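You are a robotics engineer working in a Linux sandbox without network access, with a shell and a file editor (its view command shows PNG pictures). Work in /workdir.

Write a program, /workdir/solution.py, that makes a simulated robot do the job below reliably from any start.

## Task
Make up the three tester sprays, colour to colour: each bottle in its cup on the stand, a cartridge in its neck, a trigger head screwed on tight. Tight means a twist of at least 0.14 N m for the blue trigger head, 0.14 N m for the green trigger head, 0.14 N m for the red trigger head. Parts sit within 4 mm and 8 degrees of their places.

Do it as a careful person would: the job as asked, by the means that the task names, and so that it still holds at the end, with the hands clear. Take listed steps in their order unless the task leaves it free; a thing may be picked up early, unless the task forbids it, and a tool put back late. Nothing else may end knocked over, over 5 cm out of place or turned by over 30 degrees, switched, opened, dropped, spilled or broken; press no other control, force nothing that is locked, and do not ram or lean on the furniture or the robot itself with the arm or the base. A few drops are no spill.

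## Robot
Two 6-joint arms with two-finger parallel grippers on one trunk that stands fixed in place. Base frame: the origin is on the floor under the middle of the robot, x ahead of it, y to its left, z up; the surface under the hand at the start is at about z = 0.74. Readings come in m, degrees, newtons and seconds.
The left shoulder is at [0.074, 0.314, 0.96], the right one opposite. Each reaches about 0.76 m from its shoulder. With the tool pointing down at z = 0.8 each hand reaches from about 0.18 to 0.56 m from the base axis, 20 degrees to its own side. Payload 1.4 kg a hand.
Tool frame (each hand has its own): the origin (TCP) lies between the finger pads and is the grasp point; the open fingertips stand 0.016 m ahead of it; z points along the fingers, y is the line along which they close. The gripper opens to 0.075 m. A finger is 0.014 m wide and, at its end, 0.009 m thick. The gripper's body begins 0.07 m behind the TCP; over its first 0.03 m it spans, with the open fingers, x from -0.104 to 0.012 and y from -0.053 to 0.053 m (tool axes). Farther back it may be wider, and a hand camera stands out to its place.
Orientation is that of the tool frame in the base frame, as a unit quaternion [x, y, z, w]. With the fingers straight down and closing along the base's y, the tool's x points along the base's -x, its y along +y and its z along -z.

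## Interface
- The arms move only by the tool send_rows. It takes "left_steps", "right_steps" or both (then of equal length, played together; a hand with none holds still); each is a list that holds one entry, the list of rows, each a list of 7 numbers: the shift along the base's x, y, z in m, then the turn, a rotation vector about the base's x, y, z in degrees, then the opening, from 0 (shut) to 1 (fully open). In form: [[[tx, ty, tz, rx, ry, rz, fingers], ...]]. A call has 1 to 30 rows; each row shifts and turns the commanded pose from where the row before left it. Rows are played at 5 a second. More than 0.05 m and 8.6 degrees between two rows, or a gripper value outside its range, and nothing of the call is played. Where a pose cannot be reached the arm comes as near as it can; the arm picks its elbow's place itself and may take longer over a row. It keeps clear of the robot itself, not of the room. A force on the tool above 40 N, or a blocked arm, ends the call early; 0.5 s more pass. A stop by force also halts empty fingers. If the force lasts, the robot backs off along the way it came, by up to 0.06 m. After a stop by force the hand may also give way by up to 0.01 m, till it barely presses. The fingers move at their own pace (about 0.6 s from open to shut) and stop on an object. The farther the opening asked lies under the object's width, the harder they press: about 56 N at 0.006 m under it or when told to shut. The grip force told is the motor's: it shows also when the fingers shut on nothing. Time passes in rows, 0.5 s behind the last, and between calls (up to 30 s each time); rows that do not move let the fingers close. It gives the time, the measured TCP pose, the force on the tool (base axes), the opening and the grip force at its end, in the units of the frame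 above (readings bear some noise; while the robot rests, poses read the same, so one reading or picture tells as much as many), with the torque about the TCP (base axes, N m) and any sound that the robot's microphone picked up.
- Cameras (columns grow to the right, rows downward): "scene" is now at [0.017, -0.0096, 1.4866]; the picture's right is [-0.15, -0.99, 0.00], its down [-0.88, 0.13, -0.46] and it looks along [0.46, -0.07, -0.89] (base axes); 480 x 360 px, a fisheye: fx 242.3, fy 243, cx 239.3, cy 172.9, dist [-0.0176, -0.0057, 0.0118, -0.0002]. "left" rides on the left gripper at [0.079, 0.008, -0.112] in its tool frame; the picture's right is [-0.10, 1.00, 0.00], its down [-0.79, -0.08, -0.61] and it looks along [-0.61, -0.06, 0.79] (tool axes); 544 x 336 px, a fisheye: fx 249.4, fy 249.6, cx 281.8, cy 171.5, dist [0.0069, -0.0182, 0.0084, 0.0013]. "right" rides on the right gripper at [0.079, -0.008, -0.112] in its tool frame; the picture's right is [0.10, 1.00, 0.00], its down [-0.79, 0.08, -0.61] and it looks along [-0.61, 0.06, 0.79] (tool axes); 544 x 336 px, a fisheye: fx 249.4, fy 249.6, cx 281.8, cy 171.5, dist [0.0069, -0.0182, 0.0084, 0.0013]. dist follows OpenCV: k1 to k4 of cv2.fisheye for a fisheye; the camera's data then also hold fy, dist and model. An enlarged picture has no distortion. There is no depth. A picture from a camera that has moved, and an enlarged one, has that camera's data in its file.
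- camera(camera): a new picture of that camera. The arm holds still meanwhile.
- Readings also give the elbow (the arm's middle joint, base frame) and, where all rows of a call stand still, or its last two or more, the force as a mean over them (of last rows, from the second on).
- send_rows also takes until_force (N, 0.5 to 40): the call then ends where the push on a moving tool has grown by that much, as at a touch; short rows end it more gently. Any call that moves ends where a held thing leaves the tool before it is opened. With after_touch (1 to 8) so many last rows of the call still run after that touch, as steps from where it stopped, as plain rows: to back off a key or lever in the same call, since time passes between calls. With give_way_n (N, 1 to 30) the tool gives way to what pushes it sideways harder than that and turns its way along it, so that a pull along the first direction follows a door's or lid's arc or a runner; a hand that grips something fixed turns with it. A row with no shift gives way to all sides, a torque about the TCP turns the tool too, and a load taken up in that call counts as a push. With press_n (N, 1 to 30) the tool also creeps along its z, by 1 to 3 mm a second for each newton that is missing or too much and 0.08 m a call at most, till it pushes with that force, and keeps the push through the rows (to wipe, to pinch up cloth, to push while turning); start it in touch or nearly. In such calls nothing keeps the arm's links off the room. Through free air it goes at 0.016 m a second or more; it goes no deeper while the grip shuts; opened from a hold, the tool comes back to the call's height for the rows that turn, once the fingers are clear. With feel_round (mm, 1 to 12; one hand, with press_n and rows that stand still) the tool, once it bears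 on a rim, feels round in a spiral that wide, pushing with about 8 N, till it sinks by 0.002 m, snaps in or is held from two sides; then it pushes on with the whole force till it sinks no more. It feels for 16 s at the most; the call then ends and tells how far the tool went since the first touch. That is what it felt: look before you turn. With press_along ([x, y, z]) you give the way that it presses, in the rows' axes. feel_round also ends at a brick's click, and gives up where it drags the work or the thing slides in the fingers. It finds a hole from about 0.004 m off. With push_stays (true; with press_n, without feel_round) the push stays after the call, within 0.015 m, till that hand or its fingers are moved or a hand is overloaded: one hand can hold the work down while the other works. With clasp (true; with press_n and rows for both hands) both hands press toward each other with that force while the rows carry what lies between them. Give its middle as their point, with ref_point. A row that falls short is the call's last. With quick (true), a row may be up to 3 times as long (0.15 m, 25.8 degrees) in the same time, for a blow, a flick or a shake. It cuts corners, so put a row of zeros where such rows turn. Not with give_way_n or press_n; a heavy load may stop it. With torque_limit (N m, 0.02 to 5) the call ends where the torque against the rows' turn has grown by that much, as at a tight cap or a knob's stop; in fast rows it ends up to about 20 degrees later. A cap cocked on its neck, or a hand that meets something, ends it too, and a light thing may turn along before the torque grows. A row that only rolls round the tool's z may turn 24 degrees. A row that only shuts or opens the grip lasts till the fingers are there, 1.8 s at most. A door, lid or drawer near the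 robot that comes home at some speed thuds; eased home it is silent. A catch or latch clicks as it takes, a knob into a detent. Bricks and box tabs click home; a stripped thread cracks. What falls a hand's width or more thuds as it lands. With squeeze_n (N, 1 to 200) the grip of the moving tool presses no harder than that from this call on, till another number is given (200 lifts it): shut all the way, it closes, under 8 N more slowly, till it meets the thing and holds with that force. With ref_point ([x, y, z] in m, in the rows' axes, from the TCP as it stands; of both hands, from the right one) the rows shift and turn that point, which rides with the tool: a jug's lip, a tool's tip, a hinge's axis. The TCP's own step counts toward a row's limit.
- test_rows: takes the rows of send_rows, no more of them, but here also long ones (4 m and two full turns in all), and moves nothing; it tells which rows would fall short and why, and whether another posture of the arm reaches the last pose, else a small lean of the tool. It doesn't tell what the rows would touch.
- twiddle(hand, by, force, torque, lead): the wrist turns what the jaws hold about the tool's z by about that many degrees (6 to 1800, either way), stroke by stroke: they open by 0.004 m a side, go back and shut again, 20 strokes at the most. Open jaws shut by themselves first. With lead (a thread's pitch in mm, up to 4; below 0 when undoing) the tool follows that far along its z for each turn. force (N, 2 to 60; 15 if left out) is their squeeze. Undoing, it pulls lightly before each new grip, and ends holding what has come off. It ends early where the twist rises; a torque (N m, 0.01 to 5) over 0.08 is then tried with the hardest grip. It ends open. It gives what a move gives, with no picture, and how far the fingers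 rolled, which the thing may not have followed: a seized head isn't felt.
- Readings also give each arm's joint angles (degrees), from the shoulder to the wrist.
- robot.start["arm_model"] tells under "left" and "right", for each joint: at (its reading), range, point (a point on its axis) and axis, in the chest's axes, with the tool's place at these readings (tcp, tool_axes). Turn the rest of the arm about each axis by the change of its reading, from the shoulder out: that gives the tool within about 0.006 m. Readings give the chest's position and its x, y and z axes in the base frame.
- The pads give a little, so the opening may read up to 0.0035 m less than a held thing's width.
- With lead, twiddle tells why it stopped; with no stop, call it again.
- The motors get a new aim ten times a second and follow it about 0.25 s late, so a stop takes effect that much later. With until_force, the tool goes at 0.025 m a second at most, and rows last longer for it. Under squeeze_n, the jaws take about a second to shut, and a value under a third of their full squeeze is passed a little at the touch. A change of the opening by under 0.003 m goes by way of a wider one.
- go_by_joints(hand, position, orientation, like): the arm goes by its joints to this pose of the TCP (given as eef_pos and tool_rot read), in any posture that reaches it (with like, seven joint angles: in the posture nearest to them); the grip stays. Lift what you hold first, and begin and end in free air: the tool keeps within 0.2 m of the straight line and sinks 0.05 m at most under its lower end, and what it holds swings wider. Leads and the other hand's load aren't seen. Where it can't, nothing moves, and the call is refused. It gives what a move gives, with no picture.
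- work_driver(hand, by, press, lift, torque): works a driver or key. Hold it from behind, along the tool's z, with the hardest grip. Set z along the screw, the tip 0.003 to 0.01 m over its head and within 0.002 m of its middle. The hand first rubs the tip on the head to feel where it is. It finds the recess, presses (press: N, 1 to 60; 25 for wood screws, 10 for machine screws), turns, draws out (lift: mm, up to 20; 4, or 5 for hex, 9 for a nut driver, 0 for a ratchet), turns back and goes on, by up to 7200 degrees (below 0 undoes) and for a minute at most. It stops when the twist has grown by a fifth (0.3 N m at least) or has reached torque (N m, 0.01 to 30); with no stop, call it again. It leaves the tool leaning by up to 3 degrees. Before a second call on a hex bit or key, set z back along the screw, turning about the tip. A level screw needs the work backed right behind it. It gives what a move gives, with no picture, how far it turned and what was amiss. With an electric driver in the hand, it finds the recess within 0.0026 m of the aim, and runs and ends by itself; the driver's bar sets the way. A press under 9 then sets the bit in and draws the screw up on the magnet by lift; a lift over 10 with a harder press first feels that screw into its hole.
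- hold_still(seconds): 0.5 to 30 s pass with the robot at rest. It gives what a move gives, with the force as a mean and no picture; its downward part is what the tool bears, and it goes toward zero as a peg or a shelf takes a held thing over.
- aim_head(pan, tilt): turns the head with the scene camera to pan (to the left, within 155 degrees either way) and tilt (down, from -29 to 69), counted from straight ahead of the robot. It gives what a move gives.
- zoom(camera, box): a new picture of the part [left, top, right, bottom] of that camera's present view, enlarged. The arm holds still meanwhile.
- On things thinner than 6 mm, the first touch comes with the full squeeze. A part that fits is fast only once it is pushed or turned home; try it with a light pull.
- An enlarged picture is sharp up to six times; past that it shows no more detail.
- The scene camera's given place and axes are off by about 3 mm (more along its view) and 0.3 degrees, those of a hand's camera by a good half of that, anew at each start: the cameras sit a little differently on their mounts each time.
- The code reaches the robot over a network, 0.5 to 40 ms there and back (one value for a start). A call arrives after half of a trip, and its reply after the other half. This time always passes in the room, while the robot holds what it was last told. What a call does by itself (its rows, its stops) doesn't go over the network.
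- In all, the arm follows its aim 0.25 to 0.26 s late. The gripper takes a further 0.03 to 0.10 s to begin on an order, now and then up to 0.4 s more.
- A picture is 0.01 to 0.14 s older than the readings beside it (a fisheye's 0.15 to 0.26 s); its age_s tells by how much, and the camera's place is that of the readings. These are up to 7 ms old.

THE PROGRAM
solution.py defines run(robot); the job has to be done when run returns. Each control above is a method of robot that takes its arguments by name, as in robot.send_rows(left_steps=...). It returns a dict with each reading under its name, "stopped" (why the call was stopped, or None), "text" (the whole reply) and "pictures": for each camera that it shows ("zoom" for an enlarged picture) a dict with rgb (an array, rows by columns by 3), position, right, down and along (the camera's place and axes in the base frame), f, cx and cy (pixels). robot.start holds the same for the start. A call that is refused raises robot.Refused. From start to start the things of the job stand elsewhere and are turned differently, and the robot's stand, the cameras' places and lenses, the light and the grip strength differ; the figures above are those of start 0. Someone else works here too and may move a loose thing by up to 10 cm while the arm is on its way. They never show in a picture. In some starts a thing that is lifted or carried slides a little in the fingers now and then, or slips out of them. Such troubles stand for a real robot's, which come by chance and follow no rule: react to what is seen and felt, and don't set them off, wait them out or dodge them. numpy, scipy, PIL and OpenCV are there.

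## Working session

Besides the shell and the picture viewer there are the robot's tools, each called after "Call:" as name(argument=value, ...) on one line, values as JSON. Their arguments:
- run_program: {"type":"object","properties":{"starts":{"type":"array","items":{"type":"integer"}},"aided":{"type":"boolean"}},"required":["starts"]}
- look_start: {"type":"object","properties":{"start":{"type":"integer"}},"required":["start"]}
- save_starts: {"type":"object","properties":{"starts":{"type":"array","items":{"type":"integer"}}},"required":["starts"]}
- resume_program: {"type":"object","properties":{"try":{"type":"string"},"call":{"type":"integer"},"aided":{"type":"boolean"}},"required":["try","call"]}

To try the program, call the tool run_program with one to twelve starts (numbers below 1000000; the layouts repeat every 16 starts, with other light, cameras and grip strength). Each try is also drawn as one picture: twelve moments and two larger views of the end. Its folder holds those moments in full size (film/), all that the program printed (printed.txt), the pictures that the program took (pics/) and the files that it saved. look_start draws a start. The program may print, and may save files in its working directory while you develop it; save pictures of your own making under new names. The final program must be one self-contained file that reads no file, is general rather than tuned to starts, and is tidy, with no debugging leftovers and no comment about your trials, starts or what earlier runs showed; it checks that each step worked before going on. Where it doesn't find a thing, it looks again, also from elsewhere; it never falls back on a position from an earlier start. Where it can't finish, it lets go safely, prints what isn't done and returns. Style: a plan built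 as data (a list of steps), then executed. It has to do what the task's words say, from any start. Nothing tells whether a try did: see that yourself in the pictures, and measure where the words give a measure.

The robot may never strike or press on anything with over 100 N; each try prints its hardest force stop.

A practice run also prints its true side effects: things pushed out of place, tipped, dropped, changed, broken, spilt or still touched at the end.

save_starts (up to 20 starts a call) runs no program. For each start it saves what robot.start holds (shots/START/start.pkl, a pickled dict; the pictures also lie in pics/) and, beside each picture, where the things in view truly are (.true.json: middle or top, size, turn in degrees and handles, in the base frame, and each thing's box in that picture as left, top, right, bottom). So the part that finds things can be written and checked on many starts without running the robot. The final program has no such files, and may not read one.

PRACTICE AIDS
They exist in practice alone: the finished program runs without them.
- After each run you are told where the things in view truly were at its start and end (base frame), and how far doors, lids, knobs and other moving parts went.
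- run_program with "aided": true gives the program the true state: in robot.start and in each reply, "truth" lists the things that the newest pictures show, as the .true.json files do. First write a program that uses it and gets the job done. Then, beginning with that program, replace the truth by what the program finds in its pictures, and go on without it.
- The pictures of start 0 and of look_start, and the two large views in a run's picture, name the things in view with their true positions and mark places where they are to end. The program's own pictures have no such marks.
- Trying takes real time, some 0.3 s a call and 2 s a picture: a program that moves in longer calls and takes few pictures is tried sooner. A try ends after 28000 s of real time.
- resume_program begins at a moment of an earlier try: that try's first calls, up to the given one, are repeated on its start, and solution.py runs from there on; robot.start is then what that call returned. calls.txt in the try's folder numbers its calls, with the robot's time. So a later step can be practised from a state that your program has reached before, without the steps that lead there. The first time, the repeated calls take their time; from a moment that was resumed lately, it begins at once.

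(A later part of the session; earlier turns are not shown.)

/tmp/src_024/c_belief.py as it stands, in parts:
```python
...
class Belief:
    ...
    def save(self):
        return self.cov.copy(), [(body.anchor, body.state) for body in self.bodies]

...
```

Call:
run_program(starts=[3001,3010,3011,51237,77786,123453,250004,399999,512342,640007,777713,901234])

```text
start 3001: the program ran to its end; ended at 858 s after 516 calls; force stops 0; side effects: none; picture: runs/025_start3001/film.png
truly, at the start (base frame, m): tester stand middle [0.424, 0.042, 0.76], turned -98.0 degrees; blue tester bottle middle [0.46, 0.353, 0.816], turned -90.0 degrees; blue cartridge middle [0.55, 0.265, 0.774], turned -90.0 degrees; green tester bottle middle [0.55, 0.353, 0.816], turned -90.0 degrees; green cartridge middle [0.37, 0.265, 0.774], turned -90.0 degrees; red tester bottle middle [0.37, 0.353, 0.816], turned -90.0 degrees; red cartridge middle [0.46, 0.265, 0.774], turned -90.0 degrees; blue trigger head middle [0.545, -0.25, 0.836], turned 6.0 degrees; green trigger head middle [0.455, -0.26, 0.836], turned 6.0 degrees; red trigger head middle [0.366, -0.269, 0.836], turned 6.0 degrees; sprayer board middle [0.454, -0.248, 0.796], turned -84.0 degrees; blue dishcloth middle [0.381, -0.602, 0.753]; shelf divider middle [0.36, 0.547, 0.775], turned 0.0 degrees; yellow tray middle [0.58, -0.602, 0.752], turned -90.0 degrees; shelf divider middle [0.41, 0.547, 0.775], turned 0.0 degrees; bath cleaner card middle [0.294, 0.724, 0.778], turned -90.0 degrees
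truly, at the end (base frame, m): tester stand middle [0.424, 0.042, 0.76], turned -98.0 degrees; blue tester bottle middle [0.446, 0.158, 0.817], turned -103.0 degrees; blue cartridge middle [0.446, 0.159, 0.869], turned -119.0 degrees; green tester bottle middle [0.429, 0.041, 0.817], turned -103.0 degrees; green cartridge middle [0.429, 0.041, 0.869], turned -115.0 degrees; red tester bottle middle [0.412, -0.075, 0.817], turned -103.0 degrees; red cartridge middle [0.413, -0.076, 0.869], turned -89.0 degrees; blue trigger head middle [0.435, 0.162, 0.855], turned -112.0 degrees; green trigger head middle [0.437, 0.034, 0.855], turned 47.0 degrees; red trigger head middle [0.401, -0.073, 0.855], turned -102.0 degrees; sprayer board middle [0.459, -0.247, 0.796], turned -85.0 degrees; bottle board middle [0.459, 0.315, 0.756], turned -90.0 degrees; shelf divider middle [0.36, 0.547, 0.775], turned 0.0 degrees; shelf divider middle [0.41, 0.547, 0.775], turned 0.0 degrees; shelf divider middle [0.46, 0.547, 0.775], turned 0.0 degrees; divider holder middle [0.46, 0.547, 0.75], turned -90.0 degrees
All three sprays are made up.
real time 1897 {'send_rows': 1181, 'camera': 195, 'zoom': 114} cpu 197

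start 3010: the program ran to its end; ended at 720 s after 448 calls; force stops 0; side effects: none; picture: runs/025_start3010/film.png
truly, at the start (base frame, m): tester stand middle [0.452, 0.046, 0.76], turned -93.0 degrees; blue tester bottle middle [0.464, 0.353, 0.816], turned -91.0 degrees; blue cartridge middle [0.553, 0.264, 0.774], turned -91.0 degrees; green tester bottle middle [0.554, 0.352, 0.816], turned -91.0 degrees; green cartridge middle [0.373, 0.267, 0.774], turned -91.0 degrees; red tester bottle middle [0.374, 0.355, 0.816], turned -91.0 degrees; red cartridge middle [0.463, 0.265, 0.774], turned -91.0 degrees; blue trigger head middle [0.537, -0.262, 0.836], turned -10.0 degrees; green trigger head middle [0.448, -0.247, 0.836], turned -10.0 degrees; red trigger head middle [0.359, -0.232, 0.836], turned -10.0 degrees; sprayer board middle [0.45, -0.236, 0.796], turned -100.0 degrees; blue dishcloth middle [0.381, -0.602, 0.753]; yellow tray middle [0.58, -0.602, 0.752], turned -90.0 degrees; bottle board middle [0.463, 0.315, 0.756], turned -91.0 degrees; shelf divider middle [0.36, 0.547, 0.775], turned 0.0 degrees; shelf divider middle [0.41, 0.547, 0.775], turned 0.0 degrees
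truly, at the end (base frame, m): tester stand middle [0.452, 0.046, 0.76], turned -93.0 degrees; blue tester bottle middle [0.464, 0.164, 0.817], turned -98.0 degrees; blue cartridge middle [0.464, 0.165, 0.869], turned -126.0 degrees; green tester bottle middle [0.457, 0.046, 0.817], turned -98.0 degrees; green cartridge middle [0.457, 0.047, 0.869], turned -112.0 degrees; red tester bottle middle [0.451, -0.071, 0.817], turned -97.0 degrees; red cartridge middle [0.45, -0.071, 0.869], turned -68.0 degrees; blue trigger head middle [0.469, 0.174, 0.855], turned 151.0 degrees; green trigger head middle [0.464, 0.055, 0.855], turned 141.0 degrees; red trigger head middle [0.456, -0.062, 0.855], turned 153.0 degrees; sprayer board middle [0.45, -0.237, 0.796], turned -99.0 degrees; bottle board middle [0.463, 0.316, 0.756], turned -91.0 degrees; shelf divider middle [0.36, 0.547, 0.775], turned 0.0 degrees; shelf divider middle [0.41, 0.547, 0.775], turned 0.0 degrees; shelf divider middle [0.46, 0.547, 0.775], turned 0.0 degrees; divider holder middle [0.46, 0.547, 0.75], turned -90.0 degrees
All three sprays are made up.
real time 1506 {'send_rows': 907, 'camera': 176, 'zoom': 100} cpu 153

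start 3011: the program ran to its end; ended at 946 s after 552 calls; force stops 0; side effects: none; picture: runs/025_start3011/film.png
truly, at the start (base frame, m): tester stand middle [0.451, 0.027, 0.76], turned -114.0 degrees; blue tester bottle middle [0.46, 0.353, 0.816], turned -90.0 degrees; blue cartridge middle [0.55, 0.265, 0.774], turned -90.0 degrees; green tester bottle middle [0.55, 0.353, 0.816], turned -90.0 degrees; green cartridge middle [0.37, 0.265, 0.774], turned -90.0 degrees; red tester bottle middle [0.37, 0.353, 0.816], turned -90.0 degrees; red cartridge middle [0.46, 0.265, 0.774], turned -90.0 degrees; blue trigger head middle [0.545, -0.297, 0.836], turned 5.0 degrees; green trigger head middle [0.456, -0.305, 0.836], turned 5.0 degrees; red trigger head middle [0.366, -0.314, 0.836], turned 5.0 degrees; sprayer board middle [0.455, -0.294, 0.796], turned -85.0 degrees; shelf divider middle [0.36, 0.547, 0.775], turned 0.0 degrees; tester leaflet middle [0.741, -0.02, 0.873], turned -84.0 degrees; shelf divider middle [0.41, 0.547, 0.775], turned 0.0 degrees; bath cleaner card middle [0.294, 0.724, 0.778], turned -90.0 degrees; shelf divider middle [0.46, 0.547, 0.775], turned 0.0 degrees
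truly, at the end (base frame, m): tester stand middle [0.451, 0.027, 0.76], turned -114.0 degrees; blue tester bottle middle [0.504, 0.132, 0.817], turned -119.0 degrees; blue cartridge middle [0.504, 0.132, 0.869], turned -74.0 degrees; green tester bottle middle [0.455, 0.025, 0.817], turned -119.0 degrees; green cartridge middle [0.455, 0.024, 0.869], turned -114.0 degrees; red tester bottle middle [0.406, -0.083, 0.817], turned -119.0 degrees; red cartridge middle [0.407, -0.083, 0.869], turned -141.0 degrees; blue trigger head middle [0.495, 0.127, 0.855], turned -60.0 degrees; green trigger head middle [0.447, 0.018, 0.855], turned -50.0 degrees; red trigger head middle [0.399, -0.091, 0.855], turned -39.0 degrees; sprayer board middle [0.456, -0.295, 0.796], turned -85.0 degrees; bottle board middle [0.459, 0.315, 0.756], turned -90.0 degrees; shelf divider middle [0.36, 0.547, 0.775], turned 0.0 degrees; shelf divider middle [0.41, 0.547, 0.775], turned 0.0 degrees; shelf divider middle [0.46, 0.547, 0.775], turned 0.0 degrees; divider holder middle [0.46, 0.547, 0.75], turned -90.0 degrees
transfer: the blue head does not go into the blue bottle
All three sprays are made up.
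real time 2075 {'send_rows': 1284, 'camera': 214, 'zoom': 136} cpu 249

start 51237: the program ran to its end; ended at 789 s after 490 calls; force stops 0; side effects: none; picture: runs/025_start51237/film.png
truly, at the start (base frame, m): tester stand middle [0.455, 0.04, 0.76], turned -86.0 degrees; blue tester bottle middle [0.46, 0.353, 0.816], turned -90.0 degrees; blue cartridge middle [0.55, 0.265, 0.774], turned -90.0 degrees; green tester bottle middle [0.55, 0.353, 0.816], turned -90.0 degrees; green cartridge middle [0.37, 0.265, 0.774], turned -90.0 degrees; red tester bottle middle [0.37, 0.353, 0.816], turned -90.0 degrees; red cartridge middle [0.46, 0.265, 0.774], turned -90.0 degrees; blue trigger head middle [0.53, -0.242, 0.836], turned 10.0 degrees; green trigger head middle [0.441, -0.258, 0.836], turned 10.0 degrees; red trigger head middle [0.353, -0.274, 0.836], turned 10.0 degrees; sprayer board middle [0.439, -0.247, 0.796], turned -80.0 degrees; blue dishcloth middle [0.381, -0.602, 0.753]; shelf divider middle [0.36, 0.547, 0.775], turned 0.0 degrees; yellow tray middle [0.58, -0.602, 0.752], turned -90.0 degrees; shelf divider middle [0.41, 0.547, 0.775], turned 0.0 degrees; bath cleaner card middle [0.294, 0.724, 0.778], turned -90.0 degrees
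truly, at the end (base frame, m): tester stand middle [0.456, 0.04, 0.76], turned -86.0 degrees; blue tester bottle middle [0.452, 0.159, 0.817], turned -91.0 degrees; blue cartridge middle [0.453, 0.159, 0.869], turned -105.0 degrees; green tester bottle middle [0.461, 0.041, 0.817], turned -90.0 degrees; green cartridge middle [0.461, 0.041, 0.869], turned -116.0 degrees; red tester bottle middle [0.469, -0.077, 0.817], turned -91.0 degrees; red cartridge middle [0.468, -0.077, 0.869], turned -60.0 degrees; blue trigger head middle [0.454, 0.17, 0.855], turned 169.0 degrees; green trigger head middle [0.45, 0.038, 0.855], turned -77.0 degrees; red trigger head middle [0.458, -0.073, 0.855], turned -111.0 degrees; sprayer board middle [0.438, -0.242, 0.796], turned -80.0 degrees; bottle board middle [0.461, 0.315, 0.756], turned -90.0 degrees; shelf divider middle [0.36, 0.547, 0.775], turned 0.0 degrees; shelf divider middle [0.41, 0.547, 0.775], turned 0.0 degrees; shelf divider middle [0.46, 0.547, 0.775], turned 0.0 degrees; divider holder middle [0.46, 0.547, 0.75], turned -90.0 degrees
All three sprays are made up.
real time 1631 {'send_rows': 978, 'camera': 190, 'zoom': 119} cpu 181

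start 77786: the program ran to its end; ended at 782 s after 483 calls; force stops 0; side effects: none; picture: runs/025_start77786/film.png
truly, at the start (base frame, m): tester stand middle [0.463, 0.027, 0.76], turned -98.0 degrees; blue tester bottle middle [0.46, 0.353, 0.816], turned -90.0 degrees; blue cartridge middle [0.55, 0.265, 0.774], turned -90.0 degrees; green tester bottle middle [0.55, 0.353, 0.816], turned -90.0 degrees; green cartridge middle [0.37, 0.265, 0.774], turned -90.0 degrees; red tester bottle middle [0.37, 0.353, 0.816], turned -90.0 degrees; red cartridge middle [0.46, 0.265, 0.774], turned -90.0 degrees; blue trigger head middle [0.533, -0.27, 0.836], turned 22.0 degrees; green trigger head middle [0.449, -0.303, 0.836], turned 22.0 degrees; red trigger head middle [0.367, -0.338, 0.836], turned 20.0 degrees; blue dishcloth middle [0.381, -0.602, 0.753]; sprayer board middle [0.445, -0.293, 0.796], turned -68.0 degrees; yellow tray middle [0.58, -0.602, 0.752], turned -90.0 degrees; shelf divider middle [0.36, 0.547, 0.775], turned 0.0 degrees; shelf divider middle [0.41, 0.547, 0.775], turned 0.0 degrees; bath cleaner card middle [0.294, 0.724, 0.778], turned -90.0 degrees
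truly, at the end (base frame, m): tester stand middle [0.463, 0.027, 0.76], turned -98.0 degrees; blue tester bottle middle [0.485, 0.144, 0.817], turned -103.0 degrees; blue cartridge middle [0.485, 0.144, 0.869], turned -137.0 degrees; green tester bottle middle [0.467, 0.027, 0.817], turned -103.0 degrees; green cartridge middle [0.467, 0.027, 0.869], turned -115.0 degrees; red tester bottle middle [0.45, -0.09, 0.817], turned -103.0 degrees; red cartridge middle [0.449, -0.089, 0.869], turned -128.0 degrees; blue trigger head middle [0.479, 0.134, 0.855], turned -32.0 degrees; green trigger head middle [0.462, 0.017, 0.855], turned -29.0 degrees; red trigger head middle [0.442, -0.098, 0.855], turned -44.0 degrees; sprayer board middle [0.446, -0.293, 0.796], turned -68.0 degrees; bottle board middle [0.46, 0.315, 0.756], turned -90.0 degrees; shelf divider middle [0.36, 0.547, 0.775], turned 0.0 degrees; shelf divider middle [0.41, 0.547, 0.775], turned 0.0 degrees; shelf divider middle [0.46, 0.547, 0.775], turned 0.0 degrees; divider holder middle [0.46, 0.547, 0.75], turned -90.0 degrees
All three sprays are made up.
real time 1655 {'send_rows': 1028, 'camera': 190, 'zoom': 103} cpu 161

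start 123453: the program ran to its end; ended at 818 s after 518 calls; force stops 0; side effects: none; picture: runs/025_start123453/film.png
truly, at the start (base frame, m): tester stand middle [0.439, 0.041, 0.76], turned -86.0 degrees; blue tester bottle middle [0.46, 0.353, 0.816], turned -90.0 degrees; blue cartridge middle [0.55, 0.265, 0.774], turned -90.0 degrees; green tester bottle middle [0.55, 0.353, 0.816], turned -90.0 degrees; green cartridge middle [0.37, 0.265, 0.774], turned -90.0 degrees; red tester bottle middle [0.37, 0.353, 0.816], turned -90.0 degrees; red cartridge middle [0.46, 0.265, 0.774], turned -90.0 degrees; blue trigger head middle [0.527, -0.264, 0.836], turned 3.0 degrees; green trigger head middle [0.437, -0.269, 0.836], turned 3.0 degrees; red trigger head middle [0.348, -0.273, 0.836], turned 3.0 degrees; sprayer board middle [0.437, -0.257, 0.796], turned -87.0 degrees; blue dishcloth middle [0.381, -0.602, 0.753]; shelf divider middle [0.36, 0.547, 0.775], turned 0.0 degrees; yellow tray middle [0.58, -0.602, 0.752], turned -90.0 degrees; shelf divider middle [0.41, 0.547, 0.775], turned 0.0 degrees; bath cleaner card middle [0.294, 0.724, 0.778], turned -90.0 degrees
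truly, at the end (base frame, m): tester stand middle [0.439, 0.041, 0.76], turned -86.0 degrees; blue tester bottle middle [0.436, 0.159, 0.817], turned -91.0 degrees; blue cartridge middle [0.436, 0.16, 0.869], turned -111.0 degrees; green tester bottle middle [0.444, 0.042, 0.817], turned -91.0 degrees; green cartridge middle [0.444, 0.041, 0.869], turned -128.0 degrees; red tester bottle middle [0.451, -0.076, 0.817], turned -91.0 degrees; red cartridge middle [0.451, -0.075, 0.869], turned -72.0 degrees; blue trigger head middle [0.439, 0.17, 0.855], turned 163.0 degrees; green trigger head middle [0.432, 0.042, 0.855], turned -92.0 degrees; red trigger head middle [0.442, -0.07, 0.855], turned -120.0 degrees; sprayer board middle [0.436, -0.253, 0.796], turned -87.0 degrees; bottle board middle [0.459, 0.315, 0.756], turned -90.0 degrees; shelf divider middle [0.36, 0.547, 0.775], turned 0.0 degrees; shelf divider middle [0.41, 0.547, 0.775], turned 0.0 degrees; shelf divider middle [0.46, 0.547, 0.775], turned 0.0 degrees; divider holder middle [0.46, 0.547, 0.75], turned -90.0 degrees
All three sprays are made up.
real time 1826 {'send_rows': 1125, 'camera': 203, 'zoom': 122} cpu 180

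start 250004: the program ran to its end; ended at 769 s after 460 calls; force stops 0; side effects: none; picture: runs/025_start250004/film.png
truly, at the start (base frame, m): tester stand middle [0.442, 0.005, 0.76], turned -72.0 degrees; blue tester bottle middle [0.453, 0.354, 0.816], turned -90.0 degrees; blue cartridge middle [0.543, 0.266, 0.774], turned -90.0 degrees; green tester bottle middle [0.543, 0.354, 0.816], turned -90.0 degrees; green cartridge middle [0.363, 0.266, 0.774], turned -90.0 degrees; red tester bottle middle [0.363, 0.354, 0.816], turned -90.0 degrees; red cartridge middle [0.453, 0.266, 0.774], turned -90.0 degrees; blue trigger head middle [0.546, -0.284, 0.836], turned -5.0 degrees; green trigger head middle [0.456, -0.276, 0.836], turned -5.0 degrees; red trigger head middle [0.366, -0.269, 0.836], turned -5.0 degrees; sprayer board middle [0.457, -0.265, 0.796], turned -95.0 degrees; blue dishcloth middle [0.381, -0.602, 0.753]; shelf divider middle [0.36, 0.547, 0.775], turned 0.0 degrees; yellow tray middle [0.58, -0.602, 0.752], turned -90.0 degrees; shelf divider middle [0.41, 0.547, 0.775], turned 0.0 degrees; shelf divider middle [0.46, 0.547, 0.775], turned 0.0 degrees
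truly, at the end (base frame, m): tester stand middle [0.442, 0.005, 0.76], turned -72.0 degrees; blue tester bottle middle [0.41, 0.119, 0.817], turned -76.0 degrees; blue cartridge middle [0.411, 0.118, 0.869], turned -122.0 degrees; green tester bottle middle [0.447, 0.007, 0.817], turned -77.0 degrees; green cartridge middle [0.447, 0.007, 0.869], turned -107.0 degrees; red tester bottle middle [0.484, -0.105, 0.817], turned -76.0 degrees; red cartridge middle [0.484, -0.106, 0.869], turned -76.0 degrees; blue trigger head middle [0.411, 0.13, 0.855], turned 175.0 degrees; green trigger head middle [0.452, 0.017, 0.855], turned 154.0 degrees; red trigger head middle [0.491, -0.096, 0.855], turned 144.0 degrees; sprayer board middle [0.459, -0.266, 0.796], turned -95.0 degrees; bottle board middle [0.453, 0.317, 0.756], turned -90.0 degrees; shelf divider middle [0.36, 0.547, 0.775], turned 0.0 degrees; shelf divider middle [0.41, 0.547, 0.775], turned 0.0 degrees; shelf divider middle [0.46, 0.547, 0.775], turned 0.0 degrees; divider holder middle [0.46, 0.547, 0.75], turned -90.0 degrees
All three sprays are made up.
real time 1721 {'send_rows': 1048, 'camera': 180, 'zoom': 109} cpu 192

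start 399999: the program ran to its end; ended at 730 s after 459 calls; force stops 0; side effects: none; picture: runs/025_start399999/film.png
truly, at the start (base frame, m): tester stand middle [0.442, 0.008, 0.76], turned -76.0 degrees; blue tester bottle middle [0.442, 0.354, 0.816], turned -92.0 degrees; blue cartridge middle [0.528, 0.262, 0.774], turned -92.0 degrees; green tester bottle middle [0.532, 0.35, 0.816], turned -92.0 degrees; green cartridge middle [0.349, 0.27, 0.774], turned -92.0 degrees; red tester bottle middle [0.352, 0.358, 0.816], turned -92.0 degrees; red cartridge middle [0.438, 0.266, 0.774], turned -92.0 degrees; blue trigger head middle [0.531, -0.293, 0.836], turned -11.0 degrees; green trigger head middle [0.443, -0.276, 0.836], turned -11.0 degrees; red trigger head middle [0.354, -0.259, 0.836], turned -11.0 degrees; sprayer board middle [0.445, -0.265, 0.796], turned -101.0 degrees; blue dishcloth middle [0.381, -0.602, 0.753]; shelf divider middle [0.36, 0.547, 0.775], turned 0.0 degrees; yellow tray middle [0.58, -0.602, 0.752], turned -90.0 degrees; shelf divider middle [0.41, 0.547, 0.775], turned 0.0 degrees; bath cleaner card middle [0.294, 0.724, 0.778], turned -90.0 degrees
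truly, at the end (base frame, m): tester stand middle [0.442, 0.008, 0.76], turned -76.0 degrees; blue tester bottle middle [0.419, 0.125, 0.817], turned -81.0 degrees; blue cartridge middle [0.419, 0.125, 0.869], turned -113.0 degrees; green tester bottle middle [0.447, 0.01, 0.817], turned -81.0 degrees; green cartridge middle [0.447, 0.01, 0.869], turned -121.0 degrees; red tester bottle middle [0.475, -0.105, 0.817], turned -81.0 degrees; red cartridge middle [0.475, -0.105, 0.869], turned -157.0 degrees; blue trigger head middle [0.423, 0.135, 0.855], turned 160.0 degrees; green trigger head middle [0.454, 0.019, 0.855], turned 141.0 degrees; red trigger head middle [0.481, -0.096, 0.855], turned 147.0 degrees; sprayer board middle [0.445, -0.265, 0.796], turned -101.0 degrees; bottle board middle [0.441, 0.316, 0.756], turned -92.0 degrees; shelf divider middle [0.36, 0.547, 0.775], turned 0.0 degrees; shelf divider middle [0.41, 0.547, 0.775], turned 0.0 degrees; shelf divider middle [0.46, 0.547, 0.775], turned 0.0 degrees; divider holder middle [0.46, 0.547, 0.75], turned -90.0 degrees
All three sprays are made up.
real time 1574 {'send_rows': 949, 'camera': 187, 'zoom': 107} cpu 152

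start 512342: the program ran to its end; ended at 835 s after 511 calls; force stops 0; side effects: none; picture: runs/025_start512342/film.png
truly, at the start (base frame, m): tester stand middle [0.461, 0.021, 0.76], turned -98.0 degrees; blue tester bottle middle [0.443, 0.352, 0.816], turned -100.0 degrees; blue cartridge middle [0.517, 0.251, 0.774], turned -100.0 degrees; green tester bottle middle [0.532, 0.337, 0.816], turned -100.0 degrees; green cartridge middle [0.34, 0.28, 0.774], turned -100.0 degrees; red tester bottle middle [0.354, 0.367, 0.816], turned -100.0 degrees; red cartridge middle [0.428, 0.265, 0.774], turned -100.0 degrees; blue trigger head middle [0.542, -0.285, 0.836], turned -8.0 degrees; green trigger head middle [0.452, -0.273, 0.836], turned -8.0 degrees; red trigger head middle [0.363, -0.262, 0.836], turned -8.0 degrees; sprayer board middle [0.454, -0.262, 0.796], turned -98.0 degrees; blue dishcloth middle [0.381, -0.602, 0.753]; yellow tray middle [0.58, -0.602, 0.752], turned -90.0 degrees; bottle board middle [0.437, 0.315, 0.756], turned -100.0 degrees; shelf divider middle [0.36, 0.547, 0.775], turned 0.0 degrees; shelf divider middle [0.41, 0.547, 0.775], turned 0.0 degrees
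truly, at the end (base frame, m): tester stand middle [0.461, 0.021, 0.76], turned -98.0 degrees; blue tester bottle middle [0.483, 0.137, 0.817], turned -102.0 degrees; blue cartridge middle [0.483, 0.137, 0.869], turned -41.0 degrees; green tester bottle middle [0.466, 0.02, 0.817], turned -103.0 degrees; green cartridge middle [0.466, 0.021, 0.869], turned -154.0 degrees; red tester bottle middle [0.45, -0.096, 0.817], turned -101.0 degrees; red cartridge middle [0.449, -0.097, 0.869], turned -148.0 degrees; blue trigger head middle [0.487, 0.148, 0.855], turned 157.0 degrees; green trigger head middle [0.474, 0.028, 0.855], turned 134.0 degrees; red trigger head middle [0.454, -0.086, 0.855], turned 156.0 degrees; sprayer board middle [0.454, -0.262, 0.796], turned -98.0 degrees; bottle board middle [0.437, 0.315, 0.756], turned -100.0 degrees; shelf divider middle [0.36, 0.547, 0.775], turned 0.0 degrees; shelf divider middle [0.41, 0.547, 0.775], turned 0.0 degrees; shelf divider middle [0.46, 0.547, 0.775], turned 0.0 degrees; divider holder middle [0.46, 0.547, 0.75], turned -90.0 degrees
All three sprays are made up.
real time 1826 {'send_rows': 1148, 'camera': 196, 'zoom': 112} cpu 185

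start 640007: the program ran to its end; ended at 728 s after 451 calls; force stops 0; side effects: none; picture: runs/025_start640007/film.png
truly, at the start (base frame, m): tester stand middle [0.456, 0.0, 0.76], turned -94.0 degrees; blue tester bottle middle [0.46, 0.353, 0.816], turned -90.0 degrees; blue cartridge middle [0.55, 0.265, 0.774], turned -90.0 degrees; green tester bottle middle [0.55, 0.353, 0.816], turned -90.0 degrees; green cartridge middle [0.37, 0.265, 0.774], turned -90.0 degrees; red tester bottle middle [0.37, 0.353, 0.816], turned -90.0 degrees; red cartridge middle [0.46, 0.265, 0.774], turned -90.0 degrees; blue trigger head middle [0.549, -0.287, 0.836], turned -6.0 degrees; green trigger head middle [0.459, -0.278, 0.836], turned -6.0 degrees; red trigger head middle [0.37, -0.268, 0.836], turned -6.0 degrees; sprayer board middle [0.461, -0.267, 0.796], turned -96.0 degrees; blue dishcloth middle [0.381, -0.602, 0.753]; shelf divider middle [0.36, 0.547, 0.775], turned 0.0 degrees; yellow tray middle [0.58, -0.602, 0.752], turned -90.0 degrees; shelf divider middle [0.41, 0.547, 0.775], turned 0.0 degrees; shelf divider middle [0.46, 0.547, 0.775], turned 0.0 degrees
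truly, at the end (base frame, m): tester stand middle [0.456, 0.0, 0.76], turned -94.0 degrees; blue tester bottle middle [0.47, 0.117, 0.817], turned -99.0 degrees; blue cartridge middle [0.47, 0.119, 0.869], turned -136.0 degrees; green tester bottle middle [0.461, 0.0, 0.817], turned -98.0 degrees; green cartridge middle [0.461, 0.0, 0.869], turned -106.0 degrees; red tester bottle middle [0.452, -0.118, 0.817], turned -99.0 degrees; red cartridge middle [0.451, -0.119, 0.869], turned -125.0 degrees; blue trigger head middle [0.474, 0.128, 0.855], turned 163.0 degrees; green trigger head middle [0.468, 0.009, 0.855], turned 141.0 degrees; red trigger head middle [0.457, -0.108, 0.855], turned 151.0 degrees; sprayer board middle [0.461, -0.267, 0.796], turned -96.0 degrees; bottle board middle [0.46, 0.315, 0.756], turned -90.0 degrees; shelf divider middle [0.36, 0.547, 0.775], turned 0.0 degrees; shelf divider middle [0.41, 0.547, 0.775], turned 0.0 degrees; shelf divider middle [0.46, 0.547, 0.775], turned 0.0 degrees; divider holder middle [0.46, 0.547, 0.75], turned -90.0 degrees
All three sprays are made up.
real time 1586 {'send_rows': 965, 'camera': 180, 'zoom': 105} cpu 156

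start 777713: the program ran to its end; ended at 751 s after 449 calls; force stops 0; side effects: none; picture: runs/025_start777713/film.png
truly, at the start (base frame, m): tester stand middle [0.451, -0.002, 0.76], turned -81.0 degrees; blue tester bottle middle [0.449, 0.354, 0.816], turned -96.0 degrees; blue cartridge middle [0.53, 0.257, 0.774], turned -96.0 degrees; green tester bottle middle [0.539, 0.345, 0.816], turned -96.0 degrees; green cartridge middle [0.351, 0.275, 0.774], turned -96.0 degrees; red tester bottle middle [0.36, 0.363, 0.816], turned -96.0 degrees; red cartridge middle [0.441, 0.266, 0.774], turned -96.0 degrees; blue trigger head middle [0.526, -0.287, 0.836], turned 2.0 degrees; green trigger head middle [0.436, -0.29, 0.836], turned 2.0 degrees; red trigger head middle [0.346, -0.293, 0.836], turned 2.0 degrees; sprayer board middle [0.436, -0.279, 0.796], turned -88.0 degrees; blue dishcloth middle [0.381, -0.602, 0.753]; shelf divider middle [0.36, 0.547, 0.775], turned 0.0 degrees; yellow tray middle [0.58, -0.602, 0.752], turned -90.0 degrees; shelf divider middle [0.41, 0.547, 0.775], turned 0.0 degrees; bath cleaner card middle [0.294, 0.724, 0.778], turned -90.0 degrees
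truly, at the end (base frame, m): tester stand middle [0.451, -0.002, 0.76], turned -81.0 degrees; blue tester bottle middle [0.437, 0.115, 0.817], turned -86.0 degrees; blue cartridge middle [0.437, 0.115, 0.869], turned -115.0 degrees; green tester bottle middle [0.456, -0.001, 0.817], turned -86.0 degrees; green cartridge middle [0.456, -0.001, 0.869], turned -150.0 degrees; red tester bottle middle [0.475, -0.117, 0.817], turned -84.0 degrees; red cartridge middle [0.475, -0.117, 0.869], turned -75.0 degrees; blue trigger head middle [0.442, 0.125, 0.855], turned 156.0 degrees; green trigger head middle [0.461, 0.009, 0.855], turned 156.0 degrees; red trigger head middle [0.48, -0.107, 0.855], turned 154.0 degrees; sprayer board middle [0.436, -0.28, 0.796], turned -88.0 degrees; bottle board middle [0.446, 0.316, 0.756], turned -96.0 degrees; shelf divider middle [0.36, 0.547, 0.775], turned 0.0 degrees; shelf divider middle [0.41, 0.547, 0.775], turned 0.0 degrees; shelf divider middle [0.46, 0.547, 0.775], turned 0.0 degrees; divider holder middle [0.46, 0.547, 0.75], turned -90.0 degrees
All three sprays are made up.
real time 1686 {'send_rows': 1020, 'camera': 183, 'zoom': 111} cpu 187

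start 901234: the program ran to its end; ended at 755 s after 465 calls; force stops 0; side effects: none; picture: runs/025_start901234/film.png
truly, at the start (base frame, m): tester stand middle [0.452, 0.046, 0.76], turned -93.0 degrees; blue tester bottle middle [0.464, 0.353, 0.816], turned -91.0 degrees; blue cartridge middle [0.553, 0.264, 0.774], turned -91.0 degrees; green tester bottle middle [0.554, 0.352, 0.816], turned -91.0 degrees; green cartridge middle [0.373, 0.267, 0.774], turned -91.0 degrees; red tester bottle middle [0.374, 0.355, 0.816], turned -91.0 degrees; red cartridge middle [0.463, 0.265, 0.774], turned -91.0 degrees; blue trigger head middle [0.537, -0.262, 0.836], turned -10.0 degrees; green trigger head middle [0.448, -0.247, 0.836], turned -10.0 degrees; red trigger head middle [0.359, -0.232, 0.836], turned -10.0 degrees; sprayer board middle [0.45, -0.236, 0.796], turned -100.0 degrees; blue dishcloth middle [0.381, -0.602, 0.753]; shelf divider middle [0.36, 0.547, 0.775], turned 0.0 degrees; yellow tray middle [0.58, -0.602, 0.752], turned -90.0 degrees; shelf divider middle [0.41, 0.547, 0.775], turned 0.0 degrees; bath cleaner card middle [0.294, 0.724, 0.778], turned -90.0 degrees
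truly, at the end (base frame, m): tester stand middle [0.452, 0.046, 0.76], turned -93.0 degrees; blue tester bottle middle [0.464, 0.164, 0.817], turned -98.0 degrees; blue cartridge middle [0.463, 0.164, 0.869], turned -151.0 degrees; green tester bottle middle [0.457, 0.046, 0.817], turned -98.0 degrees; green cartridge middle [0.457, 0.047, 0.869], turned -105.0 degrees; red tester bottle middle [0.451, -0.072, 0.817], turned -98.0 degrees; red cartridge middle [0.45, -0.072, 0.869], turned -62.0 degrees; blue trigger head middle [0.47, 0.174, 0.855], turned 149.0 degrees; green trigger head middle [0.464, 0.055, 0.855], turned 143.0 degrees; red trigger head middle [0.456, -0.062, 0.855], turned 152.0 degrees; sprayer board middle [0.45, -0.236, 0.796], turned -100.0 degrees; bottle board middle [0.464, 0.315, 0.756], turned -91.0 degrees; shelf divider middle [0.36, 0.547, 0.775], turned 0.0 degrees; shelf divider middle [0.41, 0.547, 0.775], turned 0.0 degrees; shelf divider middle [0.46, 0.547, 0.775], turned 0.0 degrees; divider holder middle [0.46, 0.547, 0.75], turned -90.0 degrees
All three sprays are made up.
real time 1745 {'send_rows': 1040, 'camera': 199, 'zoom': 123} cpu 179
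```

```bash
cd /workdir/runs && for d in 025_*; do echo $d $(grep -E "turned.* [1-9] \[|OWN" $d/notes.txt | sed -E 's/.*turned ([0-9-]+) of [0-9]+, all ([0-9]+) ([0-9]).* ([0-9.-]+)$/\2(\1,T\4)/' | tr '\n' ' ') $(grep -cE "TROUBLE" $d/notes.txt) $(grep -c SLID $d/notes.txt) $(grep -c "far " $d/notes.txt); done; grep -n "STEP" 025_start3011/notes.txt
```

```text
025_start123453 571(152,T0.16) 547(77,T0.19) 547(124,T0.11) 0 4 0
025_start250004 545(136,T0.2) 552(5,T0.13) 550(71,T0.14) 0 3 1
025_start3001 619(75,T0.1) 643(15,T0.15) 547(117,T0.17) 0 5 1
025_start3010 545(172,T0.2) 549(25,T0.24) 548(58,T0.27) 0 5 1
025_start3011 540(53,T0.3) 545(32,T0.2) OWN STOP 0.61 545(75,T0.35) 1 6 2
025_start399999 546(152,T0.19) 547(13,T0.06) 549(65,T0.2) 0 3 0
025_start512342 562(13,T0.27) 546(32,T0.22) 545(61,T0.24) 0 5 1
025_start51237 545(146,T0.22) 544(51,T0.21) 548(113,T0.13) 0 4 2
025_start640007 543(149,T0.13) 548(18,T0.24) 546(53,T0.13) 0 4 0
025_start777713 544(154,T0.23) 547(8,T0.17) 547(73,T0.17) 0 5 1
025_start77786 548(25,T0.26) 548(19,T0.2) 547(88,T0.14) 0 6 1
025_start901234 545(172,T0.25) 549(21,T0.2) 547(63,T0.26) 0 8 1
21:    STEP 0 transfer red bottle clock 33.0 call 19
83:    STEP 1 transfer green bottle clock 86.1 call 48
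122:    STEP 2 transfer blue bottle clock 131.7 call 75
159:    STEP 3 transfer red cartridge clock 168.3 call 97
211:    STEP 4 transfer green cartridge clock 223.8 call 130
276:    STEP 5 transfer blue cartridge clock 281.4 call 165
328:    STEP 6 transfer blue head clock 329.4 call 193
482:    STEP 7 tighten blue head clock 506.0 call 291
534:    STEP 8 transfer green head clock 635.8 call 362
582:    STEP 9 tighten green head clock 691.6 call 402
629:    STEP 10 transfer red head clock 815.3 call 471
666:    STEP 11 tighten red head clock 866.6 call 505
```

```bash
cd /workdir/runs && awk '/STEP 6/,/STEP 7/' 025_start3011/notes.txt | grep -v creep | cut -c1-170
```

```text
    STEP 6 transfer blue head clock 329.4 call 193
    grip blue head right [  6.27 -75.83  60.  ]
    look 88 right [rac:59 ghea:62] 864s
    confirm 0.0 0.0 [('rack', 72), ('blue head', 95)] [0.72]
    look 89 right [rac:59 ghea:58] 865s
    confirm 0.7 0.0 [('rack', 73), ('blue head', 96)] [0.73]
    look 90 right [rac:61 ghea:59] 865s
    confirm 0.7 1.0 [('rack', 75), ('blue head', 96)] [0.76]
    SLID
    part moved by [ 3.58 -5.84 -2.04  0.08  0.06  0.11] 
    look 91 right [rac:62 bhea:39 ghea:34 rhea:42] 873s
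    confirm 0.0 0.0 [('blue head', 39)] [0.49]
    look 92 right [] 873s
    confirm 0.7 0.0 [('blue head', 96)] [0.92]
    PLAY
    part moved by [ 1.95  5.48 -1.28 -0.93  0.3   0.27] 
    at grip [-0.53  0.2   1.4   0.04 -0.01  0.  ]
    gap 33.9 [-0.11  0.2   1.    0.11 -0.12 -0.02] 52.4 
    lift 1 [0.84 0.96 3.4  0.22 0.14 0.02] behind -3
    lift 2 [-0.66  0.84 -2.26  0.38  0.2   0.2 ] behind -1
    lift 4 [-0.81 -0.41 -2.6  -0.31  0.46  0.15] behind 1
    lift 11 [ 0.06  0.21  0.9  -0.1  -0.3  -0.28] behind 1
    look 93 right+leftZ [boa:57 bhea:69] 903s
    confirm 0.0 0.0 [('stand', 85), ('blue head', 69)] [0.73 0.82]
    look 94 right+leftZ [boa:53 bhea:69] 906s
    confirm 0.7 0.0 [('stand', 84), ('blue head', 69)] [0.74 0.82]
    look 95 right+leftZ [boa:59 bhea:75] 908s
    confirm 0.7 1.0 [('stand', 84), ('blue head', 75)] [0.42 0.88]
    slid [ 1.08 -0.17 -1.07  0.18  2.14 -0.13] gap 33.8 
    look 96 right+leftZ [bhea:76] 921s
    confirm 0.0 0.0 [('stand', 84), ('blue head', 76)] [0.86 0.84]
    slid [-0.18 -0.    0.23  0.09 -0.35  0.06] gap 33.8 
    miss [0.09 1.84 3.28] lean 0.7 sd [1.38 1.12 0.55]
    look 97 right+leftZ [bhea:78] 931s
    confirm 0.0 0.0 [('stand', 83), ('blue head', 78)] [0.91 0.83]
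    slid [-0.07  0.01  0.06 -0.   -0.01  0.01] gap 33.8 
    miss [ 0.16  0.66 -0.44] lean 0.7 sd [1.39 1.12 0.53]
    sink 105 [-1.14 -0.68  2.61 -0.05  0.06  0.04] [7.4, 7.4, 1.0] 
    sink -1.5 [-1.07  3.72  8.88  0.8  -0.34  0.64] [0.0, -1.3, 5.8] 
    sink -1.5 [ 0.39  3.96  9.99  1.26 -0.43  6.82] [-8.6, -6.0, 2.7] 
    sink -1.5 [-2.65  5.78  9.99  1.31 -0.25 -6.24] [-7.2, -7.1, 2.1] 
    sink -1.5 [-1.21  3.51  9.31  1.07 -0.11 -0.04] [4.7, 7.0, -0.1] 
    look 98 right+leftZ [bbot:14 bcar:40 bhea:47] 968s
    confirm 0.0 0.0 [('stand', 72), ('blue head', 47)] [0.57 0.69]
    look 99 right+leftZ [bbot:13 bcar:40 bhea:48] 970s
    confirm 0.7 0.0 [('stand', 72), ('blue head', 48)] [0.57 0.69]
    look 100 right+leftZ [bbot:13 bcar:40 bhea:46] 972s
    confirm 0.7 1.0 [('stand', 72), ('blue head', 46)] [0.43 0.71]
    slid [ 0.13  0.11  0.01 -0.14 -0.15  0.22] gap 33.8 
    look 101 right+leftZ [bbot:15 bcar:40 bhea:48] 988s
    confirm 0.0 0.0 [('stand', 71), ('blue head', 48)] [0.56 0.69]
    look 102 right+leftZ [bbot:16 bcar:36 bhea:51] 990s
    confirm 0.7 0.0 [('stand', 72), ('blue head', 51)] [0.6 0.7]
    look 103 right+leftZ [bbot:14 bcar:40 bhea:50] 992s
    confirm 0.7 1.0 [('stand', 71), ('blue head', 50)] [0.6  0.69]
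    slid [-0.11  0.01  0.1  -0.01 -0.2   0.03] gap 33.8 
    miss [-0.53  0.47 -1.64] lean 0.7 sd [1.76 1.41 0.55]
    sink 105 [-0.82 -0.95  3.59  0.18 -0.06 -0.06] [7.3, 6.5, 0.6] 
    sink -1.5 [ 8.18  7.83 36.1   4.39 -3.07 -0.67] [-2.7, -2.2, 8.5] 
    sink -1.5 [ 9.85  9.74 38.1   4.04 -3.66  7.06] [-7.8, -6.0, 4.5] 
    sink -1.5 [ 6.29  9.25 17.68  3.13 -2.16 -6.92] [-3.9, -5.6, 0.1] 
    sink -1.5 [ 6.07  8.29 16.92  3.08 -2.   -0.35] [7.6, 9.1, -3.7] 
    look 104 right+leftZ [bbot:15 bcar:32 bhea:52] 1029s
    confirm 0.0 0.0 [('stand', 72), ('blue head', 52)] [0.71 0.69]
    look 105 right+leftZ [bbot:13 bcar:32 bhea:51] 1031s
    confirm 0.7 0.0 [('stand', 71), ('blue head', 51)] [0.67 0.68]
    look 106 right+leftZ [bbot:15 bcar:32 bhea:56] 1033s
    confirm 0.7 1.0 [('stand', 72), ('blue head', 56)] [0.64 0.71]
    slid [ 0.43  0.12 -1.08  1.24  4.62  0.89] gap 33.4 
    look 107 right+leftZ [bbot:15 bcar:40 bhea:52] 1048s
    confirm 0.0 0.0 [('stand', 70), ('blue head', 52)] [0.65 0.68]
    look 108 right+leftZ [bbot:15 bcar:40 bhea:49] 1049s
    confirm 0.7 0.0 [('stand', 71), ('blue head', 49)] [0.64 0.68]
    look 109 right+leftZ [bbot:15 bcar:33 bhea:51] 1051s
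    confirm 0.7 1.0 [('stand', 71), ('blue head', 51)] [0.4  0.72]
    slid [-0.02  0.03 -0.09 -0.12  0.2  -0.05] gap 33.4 
    miss [-0.52 -0.79 -1.16] lean 0.4 sd [1.93 1.58 0.62]
    sink 105 [-0.16  0.22 -5.76 -0.53  0.4   0.08] [-0.7, 0.3, 1.7] 
    sink -1.5 [-0.27  6.37  8.6   1.26 -0.55  1.35] [-1.7, 0.8, 5.9] 
    sink -1.5 [ 1.65  5.97 10.04  1.72 -0.41  7.23] [-8.1, -5.4, 2.0] 
    sink -1.5 [-0.58  7.   10.04  1.73 -0.61 -6.  ] [-5.9, -6.2, 1.8] 
    sink -1.5 [ 0.08  3.92  9.2   1.75 -0.39  0.18] [5.0, 5.7, -1.3] 
    TROUBLE transfer the blue head does not go into the blue bottle
    look 110 sceneZ+scene [bcup:64 bbot:5 bcar:17 bhea:0] 1106s
    try stand [452.3   27.38 740.24] yaw -114 match 0.85 
    look 111 sceneZ+scene [bhea:0] 1110s
    try board [460.58 314.63 739.91] yaw -90 match 0.92 
    look 112 sceneZ+scene [bhea:0] 1113s
    try rack [ 456.86 -294.13  739.84] yaw -84 match 0.97 
    look 113 left [bcup:63 bbot:20 bhea:0] 1121s
    moved by [ 1.59 -0.8   0.62 -0.01 -0.34 -0.29]
    look 114 left [bcup:66 bhea:0] 1131s
    moved by [-0.99  1.28 -1.34 -0.01  0.6   0.69]
    look 115 right [rac:64 bcup:46 gcup:68 bbot:23 bhea:60 rhea:61] 1139s
    moved by [-0.41  0.95  0.4   0.3  -0.11  0.42]
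    look 116 right [sta:34 boa:59 rac:48 rcup:31 rbot:23 bhea:60] 1149s
    moved by [-1.01 -2.49 -1.44 -0.53  0.67 -0.63]
    route 3 0
    far [ -0.92  -0.29 -11.11  -0.82   1.17  -0.07]
    look 117 right+leftZ [bbot:16 bcar:46 gcar:52 bhea:45] 1169s
    confirm 0.0 0.0 [('stand', 70), ('blue head', 45)] [0.53 0.68]
    look 118 right+leftZ [bbot:16 bcar:37 gcar:65 bhea:46] 1171s
    confirm 0.7 0.0 [('stand', 69), ('blue head', 46)] [0.53 0.68]
    look 119 right+leftZ [bbot:15 bcar:45 gcar:65 bhea:54] 1172s
    confirm 0.7 1.0 [('stand', 69), ('blue head', 54)] [0.41 0.71]
    SLID
    slid [ 7.83 -0.1   1.47  4.78  2.24  1.97] gap 33.4 
    look 120 right+leftZ [boa:65 rac:61 bbot:12 gbot:69 bcar:45 gcar:61 bhea:45] 1189s
    confirm 0.0 0.0 [('stand', 69), ('blue head', 45)] [0.33 0.67]
    look 121 right+leftZ [bbot:16 bcar:45 gcar:52 bhea:49] 1191s
    confirm 0.7 0.0 [('stand', 70), ('blue head', 49)] [0.35 0.71]
    PLAY
    look 122 right+leftZ [bbot:16 bcar:36 gcar:61 bhea:43] 1192s
    confirm 0.7 1.0 [('stand', 69), ('blue head', 43)] [0.42 0.68]
    slid [-0.19  0.01  0.56  0.51 -0.28  0.18] gap 33.4 
    miss [ 1.56  0.22 -1.74] lean 0.3 sd [3.46 2.77 0.63]
    look 123 right+leftZ [bbot:12 bcar:37 gcar:55 bhea:51] 1214s
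    confirm 0.0 0.0 [('stand', 71), ('blue head', 51)] [0.33 0.73]
    look 124 right+leftZ [bbot:13 bcar:37 gcar:55 bhea:52] 1216s
    confirm 0.7 0.0 [('stand', 71), ('blue head', 52)] [0.35 0.73]
    look 125 right+leftZ [bbot:13 bcar:39 gcar:55 bhea:54] 1218s
    confirm 0.7 1.0 [('stand', 71), ('blue head', 54)] [0.47 0.72]
    SLID
    slid [-3.99 -0.05 -2.18  2.52  0.02  0.97] gap 33.4 
    miss [-1.38 -0.38 -2.69] lean 0.7 sd [3.4  2.68 0.61]
    sink 105 [-0.13  1.01  0.71  0.09 -0.01 -0.02] [0.7, 0.6, 1.8] 
    sink -1.5 [-1.71  2.23  3.74  0.47 -0.12 -0.05] [0.0, -0.9, 3.4] 
    turned 50 of 50, all 50 0 [-1.74  4.71  7.49] [-5.9, -11.0, 0.8] 0.09
    look 126 right+leftZ [gcar:17] 1256s
    confirm 0.0 0.0 [('blue head', 83)] [0.58 0.85]
    look 127 right+leftZ [gcar:32] 1257s
    confirm 0.7 0.0 [('blue head', 96)] [0.85 0.85]
    PLAY
    seen [ -0.14  -0.19 125.68] lean 0.3 yaw 91.3 
    STEP 7 tighten blue head clock 506.0 call 291
```

```bash
cd /workdir/runs && cat ../mont.py; python3 - <<'EOF'
from PIL import Image
ims=[Image.open('/workdir/runs/025_start3011/look%03d.jpg'%n) for n in (97,98,104,125)]
w=max(i.width for i in ims); h=max(i.height for i in ims)
m=Image.new('RGB',(2*w,2*h))
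for k,i in enumerate(ims): m.paste(i,(k%2*w,k//2*h))
m.save('/tmp/m.png'); print(m.size)
EOF
awk '/STEP 6/,/STEP 10/' 025_start3001/notes.txt | grep -E "STEP|sink|turned|seen|head \[|stroke|miss" | cut -c1-150
```

```text
import sys
from PIL import Image
def mont(files,out,cols=3,scale=1):
    ims=[Image.open(f).convert('RGB') for f in files]
    ims=[i.resize((int(i.width*scale),int(i.height*scale)),Image.LANCZOS) if scale!=1 else i for i in ims]
    w=max(i.width for i in ims);h=max(i.height for i in ims)
    rows=(len(ims)+cols-1)//cols
    W=Image.new('RGB',(w*min(cols,len(ims)),h*rows))
    for k,i in enumerate(ims): W.paste(i,((k%cols)*w,(k//cols)*h))
    W.save(out)
if __name__=='__main__':
    mont(sys.argv[4:],sys.argv[1],int(sys.argv[2]),float(sys.argv[3]))
(2176, 1088)
    STEP 6 transfer blue head clock 330.6 call 205
    miss [2.77 6.19 6.33] lean 1.8 sd [0.77 0.84 0.37]
    miss [-1.02  0.4  -1.32] lean 0.3 sd [0.52 0.6  0.32]
    sink 105 [-0.75  0.17  1.56  0.21 -0.17 -0.04] [7.5, 7.7, 2.3] 
    sink -1.5 [-3.43  1.31  6.01 -0.12 -0.28  0.46] [-0.2, -1.5, 6.9] 
    turned 70 of 70, all 70 0 [0.55 3.81 6.36] [-3.5, -11.2, 1.2] 0.1
    seen [ -0.18  -0.19 125.93] lean 0.1 yaw 81.7 
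    STEP 7 tighten blue head clock 390.6 call 245
    stroke left [-16.   8.   0.] done 70
    head [ -0.08  -0.06 125.88] yaw 81.5 
    turned 120 of 120, all 190 0 [ 5.48 -0.32  1.76] [6.6, -2.5, -0.3] 0.09
    stroke left [44.  8.  0.] done 190
    head [ -0.02  -0.02 124.55] yaw -39.5 
    turned 174 of 175, all 365 0 [-1.57 -0.35  2.62] [6.9, -3.6, 2.0] 0.05
    stroke left [49.  8.  0.] done 365
    head [ -0.02   0.01 123.16] yaw 145.4 
    turned 180 of 180, all 545 0 [-0.46 -0.3   2.96] [6.0, -3.7, 1.9] 0.12
    stroke left [49. 28.  0.] done 545
    head [ -0.05  -0.02 121.85] yaw -33.0 
    turned 75 of 160, all 619 1 [0. 0. 0.] [-0.8, 0.3, 2.4] 0.1
    seen [ -0.06   0.36 121.62] lean 0.2 yaw -101.2 
    STEP 8 transfer green head clock 499.2 call 305
    miss [ 7.68  5.62 -2.62] lean 0.7 sd [0.31 0.6  0.33]
    miss [ 1.03  0.76 -3.86] lean 0.3 sd [0.25 0.5  0.28]
    sink 105 [-1.82  0.89  1.25 -0.19  0.13 -0.09] [1.0, 0.2, 1.9] 
    sink -1.5 [-5.2  -1.49  2.27 -0.63  0.41 -0.12] [0.7, -0.6, 3.8] 
    turned 99 of 100, all 99 0 [-0.77 -1.43  3.07] [-5.2, -10.1, -1.9] 0.05
    seen [ -0.11  -0.18 126.38] lean 0.6 yaw -121.0 
    STEP 9 tighten green head clock 557.2 call 343
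    stroke left [-42.  28.   0.] done 99
    head [  0.01  -0.11 126.27] yaw -120.9 
    turned 75 of 75, all 175 0 [0.69 0.13 1.34] [-10.0, 3.8, 0.0] 0.08
    stroke right [62. 28.  0.] done 175
    head [  0.14  -0.05 125.37] yaw 162.3 
    turned 94 of 95, all 269 0 [0.7  0.88 1.86] [-6.3, -9.8, -0.4] 0.13
    stroke left [-33.  28.   0.] done 269
    head [  0.09  -0.09 124.48] yaw 68.8 
    turned 85 of 85, all 354 0 [0.52 0.87 1.39] [-9.8, 3.7, -0.8] 0.05
    stroke right [63. 28.  0.] done 354
    head [  0.16   0.08 123.67] yaw -19.6 
    turned 94 of 95, all 448 0 [ 0.19 -0.48  1.61] [-6.3, -9.2, 0.0] 0.12
    stroke left [-33.  28.   0.] done 448
    head [  0.14   0.02 123.  ] yaw -114.3 
    turned 85 of 85, all 533 0 [0.72 1.43 0.44] [-9.6, 3.1, -0.7] 0.05
    stroke right [62. 28.  0.] done 533
    head [  0.18  -0.02 122.59] yaw 159.8 
    turned 94 of 95, all 627 0 [1.44 2.15 2.84] [-5.8, -9.0, -0.3] 0.23
    stroke left [-33.  28.   0.] done 627
    head [  0.1   -0.01 121.8 ] yaw 66.9 
    turned 15 of 85, all 643 1 [0. 0. 0.] [0.8, -0.2, 1.5] 0.15
    seen [  0.12   0.3  121.47] lean 0.6 yaw 57.8 
    STEP 10 transfer red head clock 710.8 call 428
```

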